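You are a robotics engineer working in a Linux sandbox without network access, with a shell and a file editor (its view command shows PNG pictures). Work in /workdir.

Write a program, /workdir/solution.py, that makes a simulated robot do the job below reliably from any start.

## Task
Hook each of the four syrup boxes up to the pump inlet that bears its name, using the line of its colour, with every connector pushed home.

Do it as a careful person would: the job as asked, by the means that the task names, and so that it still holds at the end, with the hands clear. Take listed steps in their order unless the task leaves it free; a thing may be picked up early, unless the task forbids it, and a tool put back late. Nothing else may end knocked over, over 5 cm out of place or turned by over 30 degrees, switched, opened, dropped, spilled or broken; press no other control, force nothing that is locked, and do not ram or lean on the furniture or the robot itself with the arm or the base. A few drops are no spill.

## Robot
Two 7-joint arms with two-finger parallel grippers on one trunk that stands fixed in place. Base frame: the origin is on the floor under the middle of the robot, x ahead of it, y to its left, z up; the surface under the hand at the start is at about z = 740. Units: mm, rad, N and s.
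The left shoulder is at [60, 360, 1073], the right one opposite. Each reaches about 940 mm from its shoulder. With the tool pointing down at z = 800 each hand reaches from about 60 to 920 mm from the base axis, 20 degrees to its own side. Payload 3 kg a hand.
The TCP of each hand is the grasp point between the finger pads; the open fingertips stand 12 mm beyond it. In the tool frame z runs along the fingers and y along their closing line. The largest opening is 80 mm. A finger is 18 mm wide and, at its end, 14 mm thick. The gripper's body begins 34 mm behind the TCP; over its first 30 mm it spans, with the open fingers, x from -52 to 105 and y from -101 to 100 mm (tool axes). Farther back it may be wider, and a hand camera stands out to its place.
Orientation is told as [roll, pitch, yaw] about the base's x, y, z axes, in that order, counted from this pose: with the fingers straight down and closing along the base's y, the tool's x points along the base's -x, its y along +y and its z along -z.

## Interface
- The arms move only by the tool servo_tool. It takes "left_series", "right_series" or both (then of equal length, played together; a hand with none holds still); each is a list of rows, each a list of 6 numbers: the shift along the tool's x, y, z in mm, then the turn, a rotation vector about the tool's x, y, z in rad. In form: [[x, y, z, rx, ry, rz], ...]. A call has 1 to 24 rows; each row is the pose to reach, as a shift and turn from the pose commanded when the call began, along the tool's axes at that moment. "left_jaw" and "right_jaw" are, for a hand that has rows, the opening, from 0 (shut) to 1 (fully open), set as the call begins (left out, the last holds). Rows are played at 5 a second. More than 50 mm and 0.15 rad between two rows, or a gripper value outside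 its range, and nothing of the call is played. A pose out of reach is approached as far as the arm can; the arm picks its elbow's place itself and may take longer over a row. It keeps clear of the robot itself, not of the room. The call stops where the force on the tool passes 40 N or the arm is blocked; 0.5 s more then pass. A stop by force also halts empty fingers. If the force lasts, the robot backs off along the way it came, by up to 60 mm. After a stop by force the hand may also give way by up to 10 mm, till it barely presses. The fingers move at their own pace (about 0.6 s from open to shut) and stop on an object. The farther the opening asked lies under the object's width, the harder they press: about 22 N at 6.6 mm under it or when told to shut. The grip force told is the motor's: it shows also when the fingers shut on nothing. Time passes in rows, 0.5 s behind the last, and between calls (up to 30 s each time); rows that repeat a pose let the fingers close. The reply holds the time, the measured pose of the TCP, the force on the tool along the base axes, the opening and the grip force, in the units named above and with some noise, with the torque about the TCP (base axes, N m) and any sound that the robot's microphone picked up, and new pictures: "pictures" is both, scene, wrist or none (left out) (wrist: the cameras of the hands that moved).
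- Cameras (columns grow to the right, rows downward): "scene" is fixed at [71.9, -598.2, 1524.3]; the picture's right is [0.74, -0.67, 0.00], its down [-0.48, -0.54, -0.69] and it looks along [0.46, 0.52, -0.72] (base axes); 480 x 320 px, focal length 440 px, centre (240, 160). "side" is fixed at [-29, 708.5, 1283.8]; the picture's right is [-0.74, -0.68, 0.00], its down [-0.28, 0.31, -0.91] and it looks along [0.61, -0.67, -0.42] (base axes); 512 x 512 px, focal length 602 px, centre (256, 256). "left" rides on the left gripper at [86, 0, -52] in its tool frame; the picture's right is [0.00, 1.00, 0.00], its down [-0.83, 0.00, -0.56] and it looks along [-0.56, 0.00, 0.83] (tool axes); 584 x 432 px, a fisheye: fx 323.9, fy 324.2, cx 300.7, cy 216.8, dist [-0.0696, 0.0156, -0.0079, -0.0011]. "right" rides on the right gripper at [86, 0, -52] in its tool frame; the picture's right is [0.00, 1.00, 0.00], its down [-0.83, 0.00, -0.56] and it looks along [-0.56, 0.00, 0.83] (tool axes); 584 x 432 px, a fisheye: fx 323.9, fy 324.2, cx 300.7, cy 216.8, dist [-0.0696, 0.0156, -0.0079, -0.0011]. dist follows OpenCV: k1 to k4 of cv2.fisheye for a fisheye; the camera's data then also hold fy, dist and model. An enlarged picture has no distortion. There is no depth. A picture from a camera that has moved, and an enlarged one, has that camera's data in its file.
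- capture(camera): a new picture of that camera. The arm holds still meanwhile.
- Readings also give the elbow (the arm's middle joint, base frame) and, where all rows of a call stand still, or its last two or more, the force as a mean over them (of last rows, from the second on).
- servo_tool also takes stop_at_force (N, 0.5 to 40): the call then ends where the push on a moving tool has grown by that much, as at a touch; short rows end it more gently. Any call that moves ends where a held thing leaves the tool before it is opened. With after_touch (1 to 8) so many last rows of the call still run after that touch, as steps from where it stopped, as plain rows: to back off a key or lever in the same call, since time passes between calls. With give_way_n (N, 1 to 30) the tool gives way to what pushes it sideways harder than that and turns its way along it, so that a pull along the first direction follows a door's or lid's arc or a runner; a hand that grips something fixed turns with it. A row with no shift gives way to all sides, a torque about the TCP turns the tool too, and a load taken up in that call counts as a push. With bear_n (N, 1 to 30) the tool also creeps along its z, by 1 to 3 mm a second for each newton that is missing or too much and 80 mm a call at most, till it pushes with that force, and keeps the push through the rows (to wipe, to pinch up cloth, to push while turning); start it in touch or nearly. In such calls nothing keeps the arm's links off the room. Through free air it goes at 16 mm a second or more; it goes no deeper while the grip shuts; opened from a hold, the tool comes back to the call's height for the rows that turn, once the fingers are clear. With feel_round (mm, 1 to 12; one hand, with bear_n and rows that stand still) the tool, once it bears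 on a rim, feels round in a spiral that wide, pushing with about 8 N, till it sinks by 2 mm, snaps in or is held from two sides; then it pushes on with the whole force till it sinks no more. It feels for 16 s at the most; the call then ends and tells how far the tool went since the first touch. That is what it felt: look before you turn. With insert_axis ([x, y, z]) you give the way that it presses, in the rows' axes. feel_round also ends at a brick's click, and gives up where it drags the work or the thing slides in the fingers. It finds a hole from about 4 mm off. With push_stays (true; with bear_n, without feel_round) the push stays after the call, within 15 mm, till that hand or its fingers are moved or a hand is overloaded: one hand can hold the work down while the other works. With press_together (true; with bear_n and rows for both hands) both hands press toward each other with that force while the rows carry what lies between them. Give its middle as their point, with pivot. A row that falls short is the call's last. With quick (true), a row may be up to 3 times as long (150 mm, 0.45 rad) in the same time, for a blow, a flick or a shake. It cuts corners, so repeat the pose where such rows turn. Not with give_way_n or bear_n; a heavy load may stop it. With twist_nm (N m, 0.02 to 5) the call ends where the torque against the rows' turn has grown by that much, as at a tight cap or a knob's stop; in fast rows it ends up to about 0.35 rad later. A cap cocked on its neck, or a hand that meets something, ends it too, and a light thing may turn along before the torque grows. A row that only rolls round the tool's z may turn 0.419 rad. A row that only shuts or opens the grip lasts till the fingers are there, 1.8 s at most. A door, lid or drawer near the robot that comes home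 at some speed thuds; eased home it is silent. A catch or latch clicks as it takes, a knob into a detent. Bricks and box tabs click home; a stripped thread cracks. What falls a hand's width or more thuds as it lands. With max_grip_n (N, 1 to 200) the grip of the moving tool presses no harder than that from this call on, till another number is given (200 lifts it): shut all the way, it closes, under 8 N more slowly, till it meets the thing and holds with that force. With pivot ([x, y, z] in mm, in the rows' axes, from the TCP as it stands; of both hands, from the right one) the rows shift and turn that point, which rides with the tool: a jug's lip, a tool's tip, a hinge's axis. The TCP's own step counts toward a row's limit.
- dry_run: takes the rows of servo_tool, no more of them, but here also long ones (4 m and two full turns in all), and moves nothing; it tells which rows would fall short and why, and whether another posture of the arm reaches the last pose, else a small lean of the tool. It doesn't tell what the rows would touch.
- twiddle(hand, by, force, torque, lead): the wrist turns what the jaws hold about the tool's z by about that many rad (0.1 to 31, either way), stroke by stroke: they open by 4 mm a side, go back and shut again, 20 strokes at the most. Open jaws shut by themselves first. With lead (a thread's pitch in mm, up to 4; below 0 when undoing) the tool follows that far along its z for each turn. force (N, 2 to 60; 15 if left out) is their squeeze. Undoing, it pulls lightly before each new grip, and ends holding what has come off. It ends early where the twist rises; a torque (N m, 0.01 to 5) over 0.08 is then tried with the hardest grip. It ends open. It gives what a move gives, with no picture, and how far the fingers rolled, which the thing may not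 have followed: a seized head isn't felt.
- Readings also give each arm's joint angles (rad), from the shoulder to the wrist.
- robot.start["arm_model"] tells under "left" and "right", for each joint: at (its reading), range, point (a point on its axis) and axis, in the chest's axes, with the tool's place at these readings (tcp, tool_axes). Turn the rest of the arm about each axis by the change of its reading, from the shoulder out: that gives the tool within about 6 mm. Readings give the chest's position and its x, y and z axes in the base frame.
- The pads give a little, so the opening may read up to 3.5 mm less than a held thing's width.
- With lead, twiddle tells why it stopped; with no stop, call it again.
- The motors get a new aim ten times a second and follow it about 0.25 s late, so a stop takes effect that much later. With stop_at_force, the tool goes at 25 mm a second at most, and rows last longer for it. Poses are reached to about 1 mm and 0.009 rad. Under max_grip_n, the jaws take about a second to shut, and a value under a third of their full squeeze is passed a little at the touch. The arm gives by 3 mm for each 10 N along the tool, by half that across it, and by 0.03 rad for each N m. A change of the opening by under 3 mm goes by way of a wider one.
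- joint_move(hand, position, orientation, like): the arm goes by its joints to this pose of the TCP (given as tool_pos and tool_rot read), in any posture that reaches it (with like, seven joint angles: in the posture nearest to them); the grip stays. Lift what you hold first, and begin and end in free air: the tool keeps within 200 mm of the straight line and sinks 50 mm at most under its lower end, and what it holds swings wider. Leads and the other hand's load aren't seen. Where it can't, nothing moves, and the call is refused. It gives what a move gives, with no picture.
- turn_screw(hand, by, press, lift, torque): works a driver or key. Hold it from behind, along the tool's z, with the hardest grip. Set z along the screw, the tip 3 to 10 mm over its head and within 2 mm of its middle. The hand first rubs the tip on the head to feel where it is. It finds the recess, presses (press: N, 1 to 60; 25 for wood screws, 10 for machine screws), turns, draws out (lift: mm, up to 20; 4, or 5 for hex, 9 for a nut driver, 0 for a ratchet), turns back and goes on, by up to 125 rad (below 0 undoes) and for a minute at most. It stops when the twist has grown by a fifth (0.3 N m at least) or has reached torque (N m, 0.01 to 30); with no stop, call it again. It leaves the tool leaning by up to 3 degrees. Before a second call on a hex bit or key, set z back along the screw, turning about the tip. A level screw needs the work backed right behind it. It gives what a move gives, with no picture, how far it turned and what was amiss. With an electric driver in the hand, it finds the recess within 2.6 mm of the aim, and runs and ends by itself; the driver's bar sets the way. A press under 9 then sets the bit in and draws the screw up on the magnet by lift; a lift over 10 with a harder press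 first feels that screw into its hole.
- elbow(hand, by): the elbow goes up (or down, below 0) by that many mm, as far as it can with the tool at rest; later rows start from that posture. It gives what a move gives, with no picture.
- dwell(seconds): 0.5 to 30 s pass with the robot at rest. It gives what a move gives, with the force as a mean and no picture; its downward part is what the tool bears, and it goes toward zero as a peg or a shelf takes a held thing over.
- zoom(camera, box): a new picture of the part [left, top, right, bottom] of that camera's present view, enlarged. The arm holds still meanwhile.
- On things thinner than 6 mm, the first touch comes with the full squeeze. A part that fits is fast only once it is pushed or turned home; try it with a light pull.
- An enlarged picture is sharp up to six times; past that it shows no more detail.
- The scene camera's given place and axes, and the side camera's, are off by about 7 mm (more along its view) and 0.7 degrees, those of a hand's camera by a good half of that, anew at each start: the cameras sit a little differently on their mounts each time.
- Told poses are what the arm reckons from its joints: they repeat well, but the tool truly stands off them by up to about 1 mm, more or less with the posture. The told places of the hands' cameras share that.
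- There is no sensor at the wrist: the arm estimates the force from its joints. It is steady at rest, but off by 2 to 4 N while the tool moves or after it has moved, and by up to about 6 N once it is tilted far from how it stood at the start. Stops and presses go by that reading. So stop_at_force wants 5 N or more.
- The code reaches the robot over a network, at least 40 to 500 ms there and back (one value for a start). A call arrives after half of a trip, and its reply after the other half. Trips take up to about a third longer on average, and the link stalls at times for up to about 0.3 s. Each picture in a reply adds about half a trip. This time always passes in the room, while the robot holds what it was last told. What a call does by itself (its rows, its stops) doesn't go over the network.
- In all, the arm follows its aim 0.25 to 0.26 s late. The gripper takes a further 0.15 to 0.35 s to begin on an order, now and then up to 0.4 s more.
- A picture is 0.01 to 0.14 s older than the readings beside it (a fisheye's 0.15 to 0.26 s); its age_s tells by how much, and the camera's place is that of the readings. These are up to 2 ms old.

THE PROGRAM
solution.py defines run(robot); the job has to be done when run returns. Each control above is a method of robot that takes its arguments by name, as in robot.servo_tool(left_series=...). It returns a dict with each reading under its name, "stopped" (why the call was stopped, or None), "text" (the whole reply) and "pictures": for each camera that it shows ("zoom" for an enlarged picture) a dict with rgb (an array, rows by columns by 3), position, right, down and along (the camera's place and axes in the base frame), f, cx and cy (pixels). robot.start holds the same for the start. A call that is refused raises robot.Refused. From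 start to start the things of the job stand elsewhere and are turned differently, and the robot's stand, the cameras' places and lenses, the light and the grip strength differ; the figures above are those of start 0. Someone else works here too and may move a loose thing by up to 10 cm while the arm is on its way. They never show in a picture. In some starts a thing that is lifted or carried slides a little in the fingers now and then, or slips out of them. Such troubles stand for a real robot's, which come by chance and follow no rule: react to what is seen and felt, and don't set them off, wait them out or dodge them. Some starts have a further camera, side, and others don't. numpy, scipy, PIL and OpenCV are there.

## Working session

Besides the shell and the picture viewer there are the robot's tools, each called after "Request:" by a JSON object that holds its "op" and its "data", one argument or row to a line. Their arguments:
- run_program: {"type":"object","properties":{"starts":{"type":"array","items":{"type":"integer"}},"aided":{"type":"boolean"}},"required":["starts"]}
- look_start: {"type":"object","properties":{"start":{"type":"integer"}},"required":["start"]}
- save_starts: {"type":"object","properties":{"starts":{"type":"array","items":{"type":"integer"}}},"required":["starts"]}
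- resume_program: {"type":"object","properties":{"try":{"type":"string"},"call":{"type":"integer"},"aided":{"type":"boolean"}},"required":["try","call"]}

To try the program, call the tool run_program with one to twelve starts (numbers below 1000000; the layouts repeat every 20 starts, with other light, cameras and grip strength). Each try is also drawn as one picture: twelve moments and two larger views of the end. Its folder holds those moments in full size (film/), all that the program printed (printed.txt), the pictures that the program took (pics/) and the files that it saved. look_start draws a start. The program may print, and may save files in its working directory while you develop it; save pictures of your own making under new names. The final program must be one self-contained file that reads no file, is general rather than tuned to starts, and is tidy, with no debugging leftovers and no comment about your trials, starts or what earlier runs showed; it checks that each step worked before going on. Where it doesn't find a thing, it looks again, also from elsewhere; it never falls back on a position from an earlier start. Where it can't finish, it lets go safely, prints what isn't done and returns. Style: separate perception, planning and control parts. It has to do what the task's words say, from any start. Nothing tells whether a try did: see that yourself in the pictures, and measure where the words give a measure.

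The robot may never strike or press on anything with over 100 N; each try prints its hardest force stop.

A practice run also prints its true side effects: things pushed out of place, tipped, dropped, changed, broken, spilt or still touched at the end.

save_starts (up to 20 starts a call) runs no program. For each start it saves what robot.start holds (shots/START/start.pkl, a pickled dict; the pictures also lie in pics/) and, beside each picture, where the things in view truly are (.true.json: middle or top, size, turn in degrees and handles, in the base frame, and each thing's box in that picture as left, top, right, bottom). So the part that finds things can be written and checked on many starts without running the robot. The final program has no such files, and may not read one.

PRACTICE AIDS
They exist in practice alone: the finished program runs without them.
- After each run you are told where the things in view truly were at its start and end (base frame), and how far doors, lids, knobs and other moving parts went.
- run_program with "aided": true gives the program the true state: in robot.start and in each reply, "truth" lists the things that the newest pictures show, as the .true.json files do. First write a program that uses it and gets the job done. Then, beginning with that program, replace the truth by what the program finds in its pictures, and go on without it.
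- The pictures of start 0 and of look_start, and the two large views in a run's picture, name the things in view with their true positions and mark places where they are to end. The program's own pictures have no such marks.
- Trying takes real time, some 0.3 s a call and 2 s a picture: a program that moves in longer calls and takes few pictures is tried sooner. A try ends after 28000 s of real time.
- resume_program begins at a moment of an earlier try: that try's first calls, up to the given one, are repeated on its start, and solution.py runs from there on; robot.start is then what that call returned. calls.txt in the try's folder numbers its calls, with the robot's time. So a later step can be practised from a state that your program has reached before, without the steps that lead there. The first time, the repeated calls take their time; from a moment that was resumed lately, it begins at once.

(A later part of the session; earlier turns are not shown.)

```bash
cd /workdir; ls; ls dev; wc -l dev/p*.py
```

```text
dev
pics
runs
shots
solution.py
start0
view
build.sh
cal009.pkl
e1.py
e2.py
e3.py
e4.py
e5.py
e6.py
e7.py
e8.py
e9.py
ed.py
ins.py
joints.py
kin.py
lib0.py
mk_e10.py
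mkhover.py
mont.py
p1_base.py
p2_view.py
p3_rings.py
p4_lines.py
p5_plan.py
p6_control.py
poses.pkl
pumpx.pkl
scenes.pkl
scenes.py
short.sh
t1.py
t10.py
t11.py
t12.py
t13.py
t14.py
t15.py
t16.py
t17.py
t18.py
t19.py
t2.py
t20.py
t21.py
t22.py
t23.py
t24.py
t25.py
t26.py
t27.py
t28.py
t29.py
t3.py
t30.py
t31.py
t32.py
t33.py
t34.py
t35.py
t36.py
t37.py
t38.py
t39.py
t4.py
t40.py
t41.py
t42.py
t43.py
t44.py
t45.py
t46.py
t47.py
t5.py
t6.py
t7.py
t8.py
t9.py
t_common.py
tr.sh
util.py
x17.py
x_dev.py
zoomsheet.py
  135 dev/p1_base.py
  100 dev/p2_view.py
  212 dev/p3_rings.py
  227 dev/p4_lines.py
  507 dev/p5_plan.py
  574 dev/p6_control.py
 1755 total
```

```bash
cd /workdir/dev; cat p1_base.py p5_plan.py
```

```text
"""Hooks four syrup boxes up to the pump inlets of their colour with the lines that lie on the table."""
from collections import Counter, namedtuple
from contextlib import suppress
from dataclasses import dataclass, replace
from functools import cache, cached_property
from itertools import product

import cv2
import numpy as np
from scipy.ndimage import binary_fill_holes
from scipy.optimize import least_squares
from scipy.sparse.csgraph import dijkstra
from scipy.spatial.distance import cdist
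from scipy.spatial.transform import Rotation

# ======================================================================================
# Shapes and frames (mm)
# ======================================================================================

SYRUPS = {"green": "lime", "brown": "tea", "red": "cola", "orange": "orange"}
COLOURS = tuple(SYRUPS)
Port = namedtuple("Port", "kind colour")
PORTS = [Port(kind, colour) for kind in ("pump", "box") for colour in COLOURS]
HANDS = ("left", "right")
SIDE = {"left": 1.0, "right": -1.0}
UP = np.array([0.0, 0.0, 1.0])

TABLE_Z = 740.0
PORT_Z = TABLE_Z + 50.0
RING_OUTER, RING_INNER = 20.0, 9.0
BOX_WIDTH, BOX_DEPTH, BOX_HEIGHT = 110.0, 170.0, 190.0
PUMP_WIDTH, PUMP_DEPTH, PUMP_HEIGHT = 250.0, 120.0, 132.0
TABLE_BEFORE_PUMP, TABLE_BESIDE_PUMP = 335.0, 585.0

# A connector's frame has its origin in the middle of the body and its x along the spigot.
BODY_HALF = np.array([15.8, 11.0, 11.0])
BODY_CORE, BODY_ROUNDING = np.array([10.5, 5.55, 6.2]), 5.3
SPIGOT_END, SPIGOT_RADIUS = 30.0, 4.5
SPIGOT_LENGTH = SPIGOT_END - BODY_HALF[0]
COLLAR_END, COLLAR_RADIUS = -28.0, 5.75
TUBE_RADIUS, LINE_LENGTH = 3.5, 590.0

TOOL_DOWN = np.diag([-1.0, 1.0, -1.0])
CAMERA_IN_TOOL = np.array([86.0, 0.0, -52.0])
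SHOULDERS = {hand: np.array([60.0, 360.0 * SIDE[hand], 1073.0]) for hand in HANDS}
UPPER_ARM, FOREARM, FOREARM_KINK, WRIST_OFFSET, WRIST_LENGTH = 326.6, 392.8, 0.21, 88.0, 207.0


def unit(v):
    return v / np.linalg.norm(v, axis=-1, keepdims=True)


def turn(vector):
    return Rotation.from_rotvec(vector).as_matrix()


def turn_of(matrix):
    return Rotation.from_matrix(matrix).as_rotvec()


def heading(yaw):
    yaw = np.asarray(yaw, float)
    return np.stack([np.cos(yaw), np.sin(yaw), np.zeros_like(yaw)], -1)


def wrap(angle):
    return (angle + np.pi) % (2 * np.pi) - np.pi


@dataclass
class Pose:
    p: np.ndarray
    R: np.ndarray

    def __matmul__(self, other):
        return Pose(self.p + self.R @ other.p, self.R @ other.R)

    def inverse(self):
        return Pose(-self.R.T @ self.p, self.R.T)

    def to_world(self, points):
        return np.asarray(points, float) @ self.R.T + self.p

    def to_local(self, points):
        return (np.asarray(points, float) - self.p) @ self.R

    def shifted(self, by):
        return Pose(self.p + by, self.R)

    def along(self, distance):
        return self.shifted(distance * self.R[:, 0])

    def towards(self, other, share):
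        return Pose(self.p + share * (other.p - self.p), self.R @ turn(share * turn_of(self.R.T @ other.R)))

    @property
    def yaw(self):
        return float(np.arctan2(self.R[1, 0], self.R[0, 0]))

    @property
    def pitch(self):
        return float(np.arcsin(np.clip(self.R[2, 0], -1.0, 1.0)))


def level_pose(p, yaw):
    return Pose(np.array(p, float), turn(yaw * UP))


def tilted_pose(p, yaw, pitch, roll=0.0):
    return Pose(np.array(p, float), turn(yaw * UP) @ turn([0.0, -pitch, 0.0]) @ turn([roll, 0.0, 0.0]))


def at_height(pose, z):
    return pose.shifted((z - pose.p[2]) * UP)


def apart(one, other):
    """The distance between two poses as seen from above."""
    return float(np.linalg.norm((one.p - other.p)[:2]))


def tool_axes(yaw, lean):
    """Fingers down, then leaned so that they point `lean` ahead along the heading `yaw`."""
    return turn(yaw * UP) @ turn([0.0, -lean, 0.0]) @ TOOL_DOWN


def grid_of(*axes):
    return np.stack(np.meshgrid(*axes, indexing="ij"), -1)


def seat(port_pose, roll=0.0):
    """The pose of a connector that is home in a port."""
    return port_pose @ tilted_pose([-BODY_HALF[0], 0.0, 0.0], 0.0, 0.0, roll)




# ======================================================================================
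# Planning
# ======================================================================================

CLEAR_Z = TABLE_Z + BOX_HEIGHT + 55.0
LEANS = np.radians([23.0, 19.0, 27.0, 15.0, 31.0])
ROLLS = np.radians(np.arange(-40.0, 41.0, 5.0))
PINCH_LEANS = np.radians([10.0, 20.0, 28.0, 33.0, 0.0, -10.0, -20.0, -30.0])
COLLAR_OPENING, PINCH_OPENING, TUBE_OPENING = 22.0, 45.0, 24.0
BACK = np.array([-1.0, 0.0, 0.0])
EASY_STRAIN, MOST_STRAIN = 25.0, 110.0
MOST_MOVES, MOST_TUGS = 7, 3


def balls(low, high, radius, step):
    """Balls (x, y, z, radius) that line a rounded box."""
    low, high = np.add(low, radius), np.subtract(high, radius)
    points = grid_of(*(np.linspace(a, b, 2 + int((b - a) / step)) for a, b in zip(low, high))).reshape(-1, 3)
    points = points[(np.isclose(points, low) | np.isclose(points, high)).any(1)]
    return np.c_[points, np.full(len(points), radius)]


HAND_SHAPE = np.vstack([
    balls((-19, -101, -100), (19, 101, -34), 10, 12),
    balls((-52, -17, -80), (-15, 17, -44), 4, 10),
    balls((70, -14, -80), (92, 14, -49), 3, 8),
    balls((19, -14, -95), (108, 14, -67), 4, 15),
    balls((-52, -52, -290), (52, 52, -100), 40, 30)])
FINGER_SHAPE = np.vstack([balls((-9, 0, -12), (9, 14, 12), 1.5, 6), balls((-10, 4, -34), (10, 30, -12), 4, 10)])
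CONNECTOR_SHAPE = np.vstack([balls(-BODY_HALF, BODY_HALF, 4, 8), balls((COLLAR_END, -6, -6), (SPIGOT_END, 6, 6), 5.5, 6)])


def hand_shape(opening, grasp=None):
    """The hand as balls in the tool's frame; with a grasp, also the connector that it holds."""
    finger = FINGER_SHAPE + [0.0, opening / 2, 0.0, 0.0]
    held = [np.c_[grasp.to_local(CONNECTOR_SHAPE[:, :3]), CONNECTOR_SHAPE[:, 3]]] if grasp else []
    return np.vstack([HAND_SHAPE, finger, finger * [1, -1, 1, 1]] + held)


def fingertip_reach(lean):
    return 9.0 * np.cos(lean) + 12.0 * np.sin(lean)


def lean_of(tool):
    return float(np.arccos(np.clip(-tool.R[2, 2], -1.0, 1.0)))


def facing(tool):
    """The heading in which a hand's camera looks."""
    return wrap(tool.yaw - np.pi)


def camera_at(place, yaw, lean):
    """The pose of the tool that puts its camera at a place."""
    axes = tool_axes(yaw, lean)
    return Pose(np.asarray(place, float) - axes @ CAMERA_IN_TOOL, axes)


def strain(hand, tools):
    """For each pose of a tool, by how much the arm is more folded, stretched or cocked at the wrist than it likes."""
    pointing = np.array([tool.R[:, 2] for tool in tools])
    wrists = np.array([tool.p for tool in tools]) - WRIST_LENGTH * pointing
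    outward = wrists - SHOULDERS[hand]
    along, across = np.sum(outward * pointing, 1), np.linalg.norm(np.cross(outward, pointing), axis=1) - WRIST_OFFSET
    span = np.hypot(along, across)
    spread = np.arccos(np.clip((span ** 2 + FOREARM ** 2 - UPPER_ARM ** 2) / (2 * span * FOREARM), -1.0, 1.0))
    wrist_bend = np.arctan2(across, along) - spread - FOREARM_KINK
    to_other_arm = np.linalg.norm((wrists - SHOULDERS[hand] * [1, -1, 1])[:, :2], axis=1)
    excess = np.array([235.0 - span, -100.0 * wrist_bend, 0.1 * (span - 520.0), 2.0 * (span - 680.0), 270.0 - to_other_arm])
    return np.maximum(excess, 0).sum(0)


def strain_from_above(hand, tools):
    """For each pose of a tool, the worst strain on the way straight down to it."""
    lifted = [[at_height(tool, z) for tool in tools] for z in (CLEAR_Z - 110.0, CLEAR_Z)]
    return np.max([strain(hand, poses) for poses in [tools] + lifted], 0)


def collar_grasp(lean):
    """The tool in the connector's frame with the fingers on the collar, right behind the body."""
    depth = 12.0 * np.cos(lean) + 9.0 * np.sin(lean)
    return Pose(np.array([-BODY_HALF[0] - fingertip_reach(lean), 0.0, depth + 2.0 - BODY_HALF[2]]), tool_axes(0.0, lean))


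def pinch_grasp(yaw, lean):
    """The tool in the connector's frame with the fingertips on the body's two ends."""
    axes = tool_axes(yaw, lean)
    return Pose(-17.5 * axes[:, 2], axes)


def above_table(tool, shape, gap=1.5):
    """The pose, raised if need be so that the shape keeps off the table."""
    lowest = np.min(tool.to_world(shape[:, :3])[:, 2] - shape[:, 3])
    return tool.shifted(max(TABLE_Z + gap - lowest, 0.0) * UP)


def as_taken(pose, lean):
    """The frame in which to take a connector by its collar: unrolled, and pitched as far as the hand can follow."""
    pitch = np.clip(pose.pitch, LEANS.min() - lean - 0.15, LEANS.max() - lean + 0.02)
    return tilted_pose(pose.along(-BODY_HALF[0]).p, pose.yaw, pitch).along(BODY_HALF[0])


def steps_along(start, path, step, turn_step):
    poses = []
    for a, b in zip([start] + path, path):
        count = np.ceil(max(np.linalg.norm(b.p - a.p) / step, np.linalg.norm(turn_of(a.R.T @ b.R)) / turn_step, 1e-3))
        poses += [a.towards(b, (k + 1) / count) for k in range(int(count))]
    return poses


class Obstacles:
    """Things on the table as maps of the distance to them, one map for each height."""

    ORIGIN, SIZE, CELL = np.array([50.0, -800.0]), (600, 1067), 1.5

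    def __init__(self, outlines=(), points=np.zeros((0, 3))):
        masks = {}
        for outline in outlines:
            mask = masks.setdefault(4 * np.ceil(outline[:, 2].max() / 4), np.ones(self.SIZE, np.uint8))
            cv2.fillConvexPoly(mask, cv2.convexHull(np.stack(self.cells(outline)[::-1], -1).astype(np.int32)), 0)
        tops = TABLE_Z + 8 * np.ceil((points[:, 2] + TUBE_RADIUS - TABLE_Z) / 8)
        for top in np.unique(tops):
            masks.setdefault(top, np.ones(self.SIZE, np.uint8))[self.cells(points[tops == top])] = 0
        self.layers = [(top, self.CELL * cv2.distanceTransform(mask, cv2.DIST_L2, 5)) for top, mask in masks.items()]

    def cells(self, points):
        cells = np.clip(np.rint((points[..., :2] - self.ORIGIN) / self.CELL).astype(int), 0, np.array(self.SIZE) - 1)
        return cells[..., 0], cells[..., 1]

    def clearance(self, poses, shape):
        """For each pose the gap between the shape there and the nearest thing."""
        points = np.array([pose.to_world(shape[:, :3]) for pose in poses], np.float32).reshape(len(poses), len(shape), 3)
        cells = self.cells(points)
        gaps = np.full(points.shape[:2], 500.0, np.float32)
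        for top, distance in self.layers:
            gaps = np.minimum(gaps, np.hypot(distance[cells], np.maximum(points[..., 2] - top, 0)))
        return (gaps - shape[:, 3]).min(1)


def connector_outlines(pose):
    parts = ((-BODY_HALF, BODY_HALF), ((COLLAR_END, -6, -6), (SPIGOT_END, 6, 6)))
    return [pose.to_world(list(product(*zip(low, high)))) for low, high in parts]


def solids(scene, without=None):
    """Boxes, pump and connectors."""
    poses = [c.pose for c in scene.loose if c is not without] + [seat(scene.ports[port]) for port in scene.plugged]
    return Obstacles([corners_of(block) for block in blocks_of(scene.ports)] + sum(map(connector_outlines, poses), []))


def other_tubes(scene, connector):
    return Obstacles(points=np.vstack([points for colour, points in scene.tubes.items() if colour != connector.colour]))


def carry_routes(hand, obstacles, start, goal, shape, heights):
    """Free ways by which to carry something up, round the boxes' near side and down; the easiest first."""
    routes = []
    for z in list(heights) + [CLEAR_Z - 70.0, CLEAR_Z - 35.0, CLEAR_Z]:
        first, last = at_height(start, z), at_height(goal, z)
        middle = first.towards(last, 0.5)
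        detours = [[], [Pose(middle.p, first.R)], [Pose(middle.p, last.R)], [middle.shifted(-40.0 * BACK)]]
        detours += [[pose.shifted(back * BACK) for pose in poses] for back in (30.0, 60.0, 100.0, 150.0)
                    for poses in ([middle], [first, last])]
        for detour in detours:
            poses = [first] + steps_along(first, detour + [last], 10.0, 0.08)
            gaps = obstacles.clearance(poses, shape)
            if gaps.min() >= min(14.0, gaps[0] - 1.0, gaps[-1] - 1.0):
                cost = strain(hand, poses).max() + 0.3 * (z - min(heights)) + 0.5 * len(poses) + 3.0 * len(detour)
                routes.append((cost, [first] + detour + [last, goal]))
    return [route for _, route in sorted(routes, key=lambda entry: entry[0])[:20]]


def ways_up(tool, z, shoulder):
    """Ways up for an empty hand: straight, or for a cramped arm with the tool tipped or away from the shoulder."""
    outward = unit((tool.p - shoulder) * [1, 1, 0])
    for away, tip in product((0.0, 60.0), (0.0, 0.3, 0.55, -0.35, 0.8)):
        yield [Pose(at_height(tool, z).p + away * outward, turn(tip * np.cross(outward, UP)) @ tool.R)]


def overhead_pose(hand, pose, grasp):
    """From where a hand looks straight down on a connector, facing as it will take that if the arm allows."""
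    shares = np.array([1.0, 0.7, 0.4, 0.0])
    tools = [camera_at(at_height(pose, CLEAR_Z + 75.0).p, share * facing(pose @ grasp), np.radians(-15.0)) for share in shares]
    return tools[int(np.argmin(strain(hand, tools) - 30.0 * shares))]


def viewing_pose(home, grasp):
    """Where the hand stops on its way in, to look at the port."""
    return home.along(-36.0).shifted(68.0 * home.R[:, 2]) @ grasp


@dataclass
class Action:
    """Something that a hand does so that a connector gets into a port; `grasp` is the tool in the connector's frame."""
    hand: str
    port: Port
    connector: Connector
    grasp: Pose
    cost: float

    def way_down(self):
        pick = self.connector.pose @ self.grasp
        return [overhead_pose(self.hand, self.connector.pose, self.grasp), at_height(pick, CLEAR_Z), pick]


@dataclass
class Plug(Action):
    """Take a connector by its collar and push it into its port."""
    roll: float
    route: list
    easy: bool
    tube_gap: float

    def way(self, scene):
        home = seat(scene.ports[self.port], self.roll)
        return self.way_down() + self.route + [home.along(-28.0) @ self.grasp, home @ self.grasp]


@dataclass
class Shift(Action):
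    """Pinch a connector by its ends and lay it where a hand can get at its collar; the tool goes to `goal`."""
    goal: Pose

    def way(self, _scene):
        way = self.way_down()
        return way + [way[-1].shifted(35.0 * UP), self.goal.shifted(35.0 * UP), self.goal]


@dataclass
class Tug(Shift):
    """Jerk a tube out from under a box, too fast for the heavy box to follow, and lay its connector down."""
    stroke: list

    def way(self, scene):
        way = super().way(scene)
        return way[:-2] + self.stroke + way[-2:]


@dataclass
class Drag(Shift):
    """Draw a connector out of a corner by its tube."""


@dataclass
class Nudge(Action):
    """Push back a box that stands in the hand's way to a port."""
    box: Port
    distance: float

    def way(self, scene):
        start, end = (scene.ports[self.box].along(depth) @ self.grasp for depth in (-15.0, self.distance))
< truncated lines 389-397 >
...[p].p[1])
        if len(ends) == 1 and len(ports) == 2:
            ports = [ports[int(ends[0].pose.yaw > 0)]]
        pairs += zip(ends, ports)
    return pairs


Entry = namedtuple("Entry", "cost hand lean roll strain poses")


def entries(obstacles, port_pose, margin=4.0):
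    """For each hand and lean that allow it, the best roll with which to push a connector home; the best first."""
    found = []
    for lean in LEANS:
        grasp, homes = collar_grasp(lean), [seat(port_pose, roll) for roll in ROLLS]
        ways = [[home.along(depth) @ grasp for depth in (1.5, -20.0)] for home in homes]
        room = obstacles.clearance(sum(ways, []), HAND_SHAPE).reshape(-1, 2).min(1)
        for hand in HANDS:
            strains = strain(hand, [viewing_pose(home, grasp) for home in homes])
            costs = np.degrees(np.abs(ROLLS) + 0.8 * abs(lean - LEANS[0])) + 2.5 * np.maximum(11.0 - room, 0) + strains
            costs[(room < margin) | (strains > MOST_STRAIN)] = np.inf
            best = int(np.argmin(costs))
            if np.isfinite(costs[best]):
                found.append(Entry(costs[best], hand, lean, ROLLS[best], strains[best], ways[best]))
    return sorted(found, key=lambda entry: entry.cost)


def nudges_for(scene, connector, port):
    """Pushes of a box that let a hand at a port: shut fingertips high on the box's face, the hand above its top."""
    fingertips = Pose(np.array([-fingertip_reach(LEANS[0]), 0.0, 108.0]), tool_axes(0.0, LEANS[0]))
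    boxes = [box for box in PORTS if box.kind == "box" and box != port and apart(scene.ports[box], scene.ports[port]) < 280.0]
    for box, distance in product(boxes, (10.0, 20.0, 30.0, 40.0)):
        moved = replace(scene, ports={**scene.ports, box: scene.ports[box].along(distance)}, loose=[])
        if entries(solids(moved), scene.ports[port], 7.0):
            for hand in HANDS:
                cost = distance + strain(hand, [scene.ports[box] @ fingertips])[0]
                yield Nudge(hand, port, connector, fingertips, cost, box, distance)


def in_the_way(port_pose, entry, places):
    """Whether connectors at these places lie under the hand at a port, or where the tube will come down."""
    local = port_pose.to_local(places)
    in_lane = (local[:, 0] > -290.0) & (np.abs(local[:, 1]) < 50.0 - 0.08 * local[:, 0])
    hand = np.vstack([np.c_[pose.to_world(HAND_SHAPE[:, :3]), HAND_SHAPE[:, 3]] for pose in entry.poses])
    low = hand[hand[:, 2] - hand[:, 3] < LYING_Z + BODY_HALF[2] + 6.0]
    return in_lane | (np.linalg.norm(places[:, None, :2] - low[:, :2], axis=-1) < low[:, 3] + 36.0).any(1)


def plugs_for(scene, connector, port):
    hard, soft = solids(scene, connector), other_tubes(scene, connector)
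    shape, options = hand_shape(COLLAR_OPENING), entries(hard, scene.ports[port])
    for entry in options:
        grasp = collar_grasp(entry.lean)
        poses = [connector.pose.along(back) @ grasp for back in (0.0, -5.0)]
        view_from = viewing_pose(seat(scene.ports[port], entry.roll), grasp)
        route = [at_height(poses[0], view_from.p[2]), view_from]
        worst = max(strain_from_above(entry.hand, poses).max(), strain(entry.hand, steps_along(route[0], route, 40.0, 0.3)).max())
        if hard.clearance(poses, shape).min() >= 4.0 and worst < MOST_STRAIN:
            cost = entry.cost + max(worst - entry.strain, 0.0)
            easy = worst < entry.strain + EASY_STRAIN and cost < options[0].cost + 2 * EASY_STRAIN
            yield Plug(entry.hand, port, connector, grasp, cost, entry.roll, route, easy, soft.clearance(poses, shape).min())


def shifts_for(scene, connector, port, lanes, least=15.0):
    """Ways to lay the connector where it can be taken by its collar, out of the way of the given entries."""
    hard, soft = solids(scene, connector), other_tubes(scene, connector)
    here, shape = connector.pose, hand_shape(PINCH_OPENING)
    options = list(product((-np.pi / 2, np.pi / 2), np.radians([0, -10, 10, -20, 20]), PINCH_LEANS))
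    grasps = [pinch_grasp(side + skew, tilt) for side, skew, tilt in options]
    picks = [here @ grasp for grasp in grasps]
    room = hard.clearance(picks, shape)
    costs = (np.degrees([abs(skew) + 0.2 * abs(tilt - PINCH_LEANS[0]) + 0.3 * abs(wrap(here.yaw + side))
                         for side, skew, tilt in options])
             + 3.0 * np.maximum(12.0 - room, 0) + 3.0 * np.maximum(2.0 - soft.clearance(picks, shape), 0))
    goals, goal_costs = resting_places(scene, connector, port, lanes, least) if room.max() >= 3.0 else ([], [])
    for hand in HANDS if goals else ():
        strains = strain_from_above(hand, picks)
        for k in [k for k in np.argsort(costs + strains) if room[k] >= 3.0 and strains[k] < MOST_STRAIN][:3]:
            side, _, tilt = options[k]
            tilts = np.array([tilt, max(tilt, 0.0)])
            tools = [goal @ pinch_grasp(side, then) for goal in goals for then in tilts]
            totals = 0.3 * np.add.outer(goal_costs, 100.0 * (tilts - tilt)).ravel() + strain_from_above(hand, tools)
            totals[hard.clearance(tools, shape) < 5.0] = np.inf
            if np.isfinite(totals.min()):
                yield Shift(hand, port, connector, grasps[k], costs[k] + strains[k] + totals.min(), tools[np.argmin(totals)])


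def tugs_for(scene, box):
    """Ways to free the tube that is nearest to a corner of a box, by a tug that slants away from the boxes."""
    corners = scene.ports[box].to_world([[0.0, side * BOX_WIDTH / 2, 0.0] for side in (-1, 1)])[:, :2]
    gaps = {colour: cdist(corners, tube[:, :2]).min(1, initial=np.inf) for colour, tube in scene.tubes.items()}
    colour = min(gaps, key=lambda colour: gaps[colour].min())
    pin = np.r_[corners[np.argmin(gaps[colour])], LYING_Z + 32.0]
    for connector, port in ends_and_ports(scene):
        if port.colour == colour and gaps[colour].min() < 20.0:
            away, hard = (connector.pose.p - pin)[:2], solids(scene, connector)
            for shift, swing in product(shifts_for(scene, connector, port, {}), (0.35, 0.6)):
                yaw = np.arctan2(away[1], away[0]) + swing * np.sign(away[1])
                stroke = [level_pose(pin + (np.linalg.norm(away) + extra) * heading(yaw), yaw) @ shift.grasp
                          for extra in (-35.0, 55.0)]
                if hard.clearance(stroke, hand_shape(32.0, shift.grasp)).min() > 5.0:
                    cost = shift.cost + strain(shift.hand, stroke).max() - 30.0 * swing
                    yield Tug(**vars(replace(shift, cost=cost)), stroke=stroke)


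def along_tube(tube, start):
    """Some of a tube's points, and how far each is from `start` along the tube."""
    points = np.vstack([start, tube[::12]])
    steps = cdist(points[:, :2], points[:, :2])
    return points[1:], dijkstra(np.where(steps < 20.0, steps, 0.0), indices=0)[1:]


def drags_for(scene, connector, port):
    """Places where the connector's tube lies free, each with a pull away from the connector and from the boxes."""
    hard, soft = solids(scene), other_tubes(scene, connector)
    shape, tube = hand_shape(TUBE_OPENING), scene.tubes[connector.colour]
    seats = [seat(scene.ports[other]) for other in scene.plugged if other.colour == connector.colour]
    drags = []
    for point, distance in zip(*along_tube(tube, connector.pose.along(COLLAR_END - 8.0).p)):
        near = tube[np.linalg.norm(tube - point, axis=1) < 16.0, :2]
        if len(near) < 100 or not 15.0 < distance < 380.0 or point[2] > LYING_Z:
            continue
        spread, ways = np.linalg.eigh(np.cov(near.T))
        way = ways[:, 1] * np.sign(ways[0, 1] + 1e-9)
        pick = Pose(np.r_[near.mean(0), TABLE_Z + 13.5], tool_axes(np.arctan2(way[1], way[0]), 0.0))
        pull = (80.0 + 0.2 * distance) * unit(unit((pick.p - connector.pose.p) * [1, 1, 0]) + 0.9 * BACK)
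        goal = Pose(np.r_[np.clip((pick.p + pull)[:2], *scene.area), pick.p[2] + 3.0], pick.R)
        room = hard.clearance([pick, goal], shape).min()
        taut = any(apart(goal, end) > max(apart(pick, end), LINE_LENGTH - distance - 120.0) for end in seats)
        if spread[1] > 6.0 * spread[0] and room >= 6.0 and apart(pick, goal) > 30.0 and not taut:
            crowded = np.maximum(6.0 - soft.clearance([pick], shape)[0], 0)
            for hand in HANDS:
                cost = 0.3 * distance + max(20.0 - room, 0) + 12.0 * crowded + strain_from_above(hand, [pick, goal]).max()
                drags.append(Drag(hand, port, connector, connector.pose.inverse() @ pick, cost, goal))
    return sorted(drags, key=lambda drag: drag.cost)[:30:5]


def resting_places(scene, connector, port, lanes, least):
    """Poses on the table, at least so far from a connector, at which a hand can take it for its port; and their costs.

    A connector trails its stiff tube: wherever it is laid, it turns toward where that comes from.
    """
    hard, soft = solids(scene, connector), other_tubes(scene, connector)
    here, shape = connector.pose, hand_shape(COLLAR_OPENING)
    offsets = np.arange(-224.0, 225.0, 16.0)
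    places = grid_of(here.p[0] + offsets, here.p[1] + offsets, LYING_Z).reshape(-1, 3)
    places = places[((places[:, :2] > scene.area[0]) & (places[:, :2] < scene.area[1])).all(1)]
    ends = [(seat(scene.ports[p]).p, 0.8 * LINE_LENGTH) for p in scene.plugged if p.colour == connector.colour]
    ends += [(c.pose.p, LINE_LENGTH + 20.0) for c in scene.loose if c.colour == connector.colour and c is not connector]
    for end, length in ends:
        places = places[np.linalg.norm(places - end, axis=1) < max(length, np.linalg.norm(here.p - end))]
    options = entries(solids(replace(scene, loose=[])), scene.ports[port])
    if not options or not len(places):
        return [], []
    local = here.to_local(places)
    distances = np.linalg.norm(local, axis=1)
    trailing = wrap(here.yaw + 0.6 * np.arctan2(local[:, 1], np.maximum(local[:, 0] + 170.0, 100.0)))
    goals = [level_pose(place, yaw) for place, yaw in zip(places, trailing)]
    costs = distances + 0.7 * np.maximum(-local[:, 0], 0) + 2.0 * np.degrees(np.maximum(np.abs(trailing) - 1.75, 0))
    costs += 8.0 * np.maximum(6.0 - soft.clearance(goals, CONNECTOR_SHAPE), 0)
    for other, entry in lanes.items():
        costs += 250.0 * in_the_way(scene.ports[other], entry, places)
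    room = hard.clearance(goals, CONNECTOR_SHAPE)
    for twist in (-0.25, 0.25):
        tools = [goal @ level_pose(np.zeros(3), twist) @ collar_grasp(options[0].lean) for goal in goals]
        room = np.minimum(room, hard.clearance(tools, shape))
        strains = {hand: strain_from_above(hand, tools) for hand in HANDS}
        costs += 4.0 * np.maximum(14.0 - soft.clearance(tools, shape), 0)
        costs += 1.5 * np.min([entry.cost - options[0].cost + strains[entry.hand] for entry in options], 0)
    costs += 5.0 * np.maximum(25.0 - room, 0)
    best = [k for k in np.argsort(costs) if room[k] >= 5.0 and distances[k] >= least][:60]
    return [goals[k] for k in best], costs[best]


class Planner:
    """Proposes what to do next, and remembers what has failed.

    The pump's ends go before the boxes' ends, as hardly a connector lies where their tubes come
    down. Ports at which the hand has to roll go before their neighbours. A connector is shifted only
    where it can't well be taken as it lies, or where it is in the way.
    """

    def __init__(self):
        self.failed, self.moves, self.tugs = [], Counter(), 0

    def note(self, action, worked):
        self.moves[action.port] += not isinstance(action, Plug)
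        self.tugs += isinstance(action, Tug)
        if not worked:
            self.failed.append(action)

    def failures(self, kind, connector):
        """How often an action of this kind has failed on the connector as it lies now."""
        return sum(type(action) is kind and action.connector.colour == connector.colour
                   and apart(action.connector.pose, connector.pose) < 12.0 for action in self.failed)

    def ranked(self, actions):
        """The actions by their cost, to which each failure of their like adds."""
        def cost(action):
            alike = [old for old in self.failed if (type(old), old.port, old.hand) == (type(action), action.port, action.hand)]
            return action.cost + sum(25.0 if np.allclose(old.grasp.R, action.grasp.R) else 12.0 for old in alike)

        return sorted(actions, key=cost)

    def actions(self, scene):
        for box in scene.propped if self.tugs < MOST_TUGS else ():
            yield from self.ranked(tugs_for(scene, box))
        fixed = solids(replace(scene, loose=[]))
        ends, best = {}, {}
        for connector, port in ends_and_ports(scene):
            options = entries(fixed, scene.ports[port])
            if options:
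                ends[port], best[port] = connector, options[0]
            elif self.moves[port] < MOST_MOVES:
                yield from self.ranked(nudges_for(scene, connector, port))
        rank = {port: (port.kind == "box", -round(abs(np.degrees(best[port].roll)) / 20)) for port in ends}
        for counts, level in product(((0, 1), (2, 3)), sorted(set(rank.values()))):
            for actions in self.remedies(scene, ends, best, rank, level, counts):
                yield from self.ranked(actions)

    def remedies(self, scene, ends, best, rank, level, counts):
        """Groups of actions for the ports of one rank, the most direct first, of kinds that have failed so often."""
        def due(kind, port):
            return self.failures(kind, ends[port]) == count and (kind is Plug or self.moves[port] < MOST_MOVES)

        @cache
        def plugs(port):
            return list(plugs_for(scene, ends[port], port))

        hindering = {port: [other for other in ends if other != port
                            and in_the_way(scene.ports[port], best[port], ends[other].pose.p[None])[0]]
                     for port in ends if rank[port] == level}
        stage = sorted(hindering, key=lambda port: (len(hindering[port]), -ends[port].pose.p[0]))
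        to_move = [(port, moved) for port in stage for moved in hindering[port] or [port]]
        for count in counts:
            free = [port for port in stage if due(Plug, port) and not hindering[port]]
            for port in free:
                yield (plug for plug in plugs(port) if plug.easy and (plug.tube_gap > 1.0 or self.moves[port] >= 2))
            for port, moved in (pair for pair in to_move if due(Shift, pair[1])):
                lanes = {other: best[other] for other in ends if other != moved and (other == port or rank[other] < rank[moved])}
                yield shifts_for(scene, ends[moved], moved, lanes, 15.0 + 20.0 * self.moves[moved])
            yield from map(plugs, free)
            yield from (drags_for(scene, ends[moved], moved) for _, moved in to_move if due(Drag, moved))
        for count, port in product(counts, stage):
            if hindering[port] and due(Plug, port):
                yield plugs(port)
```

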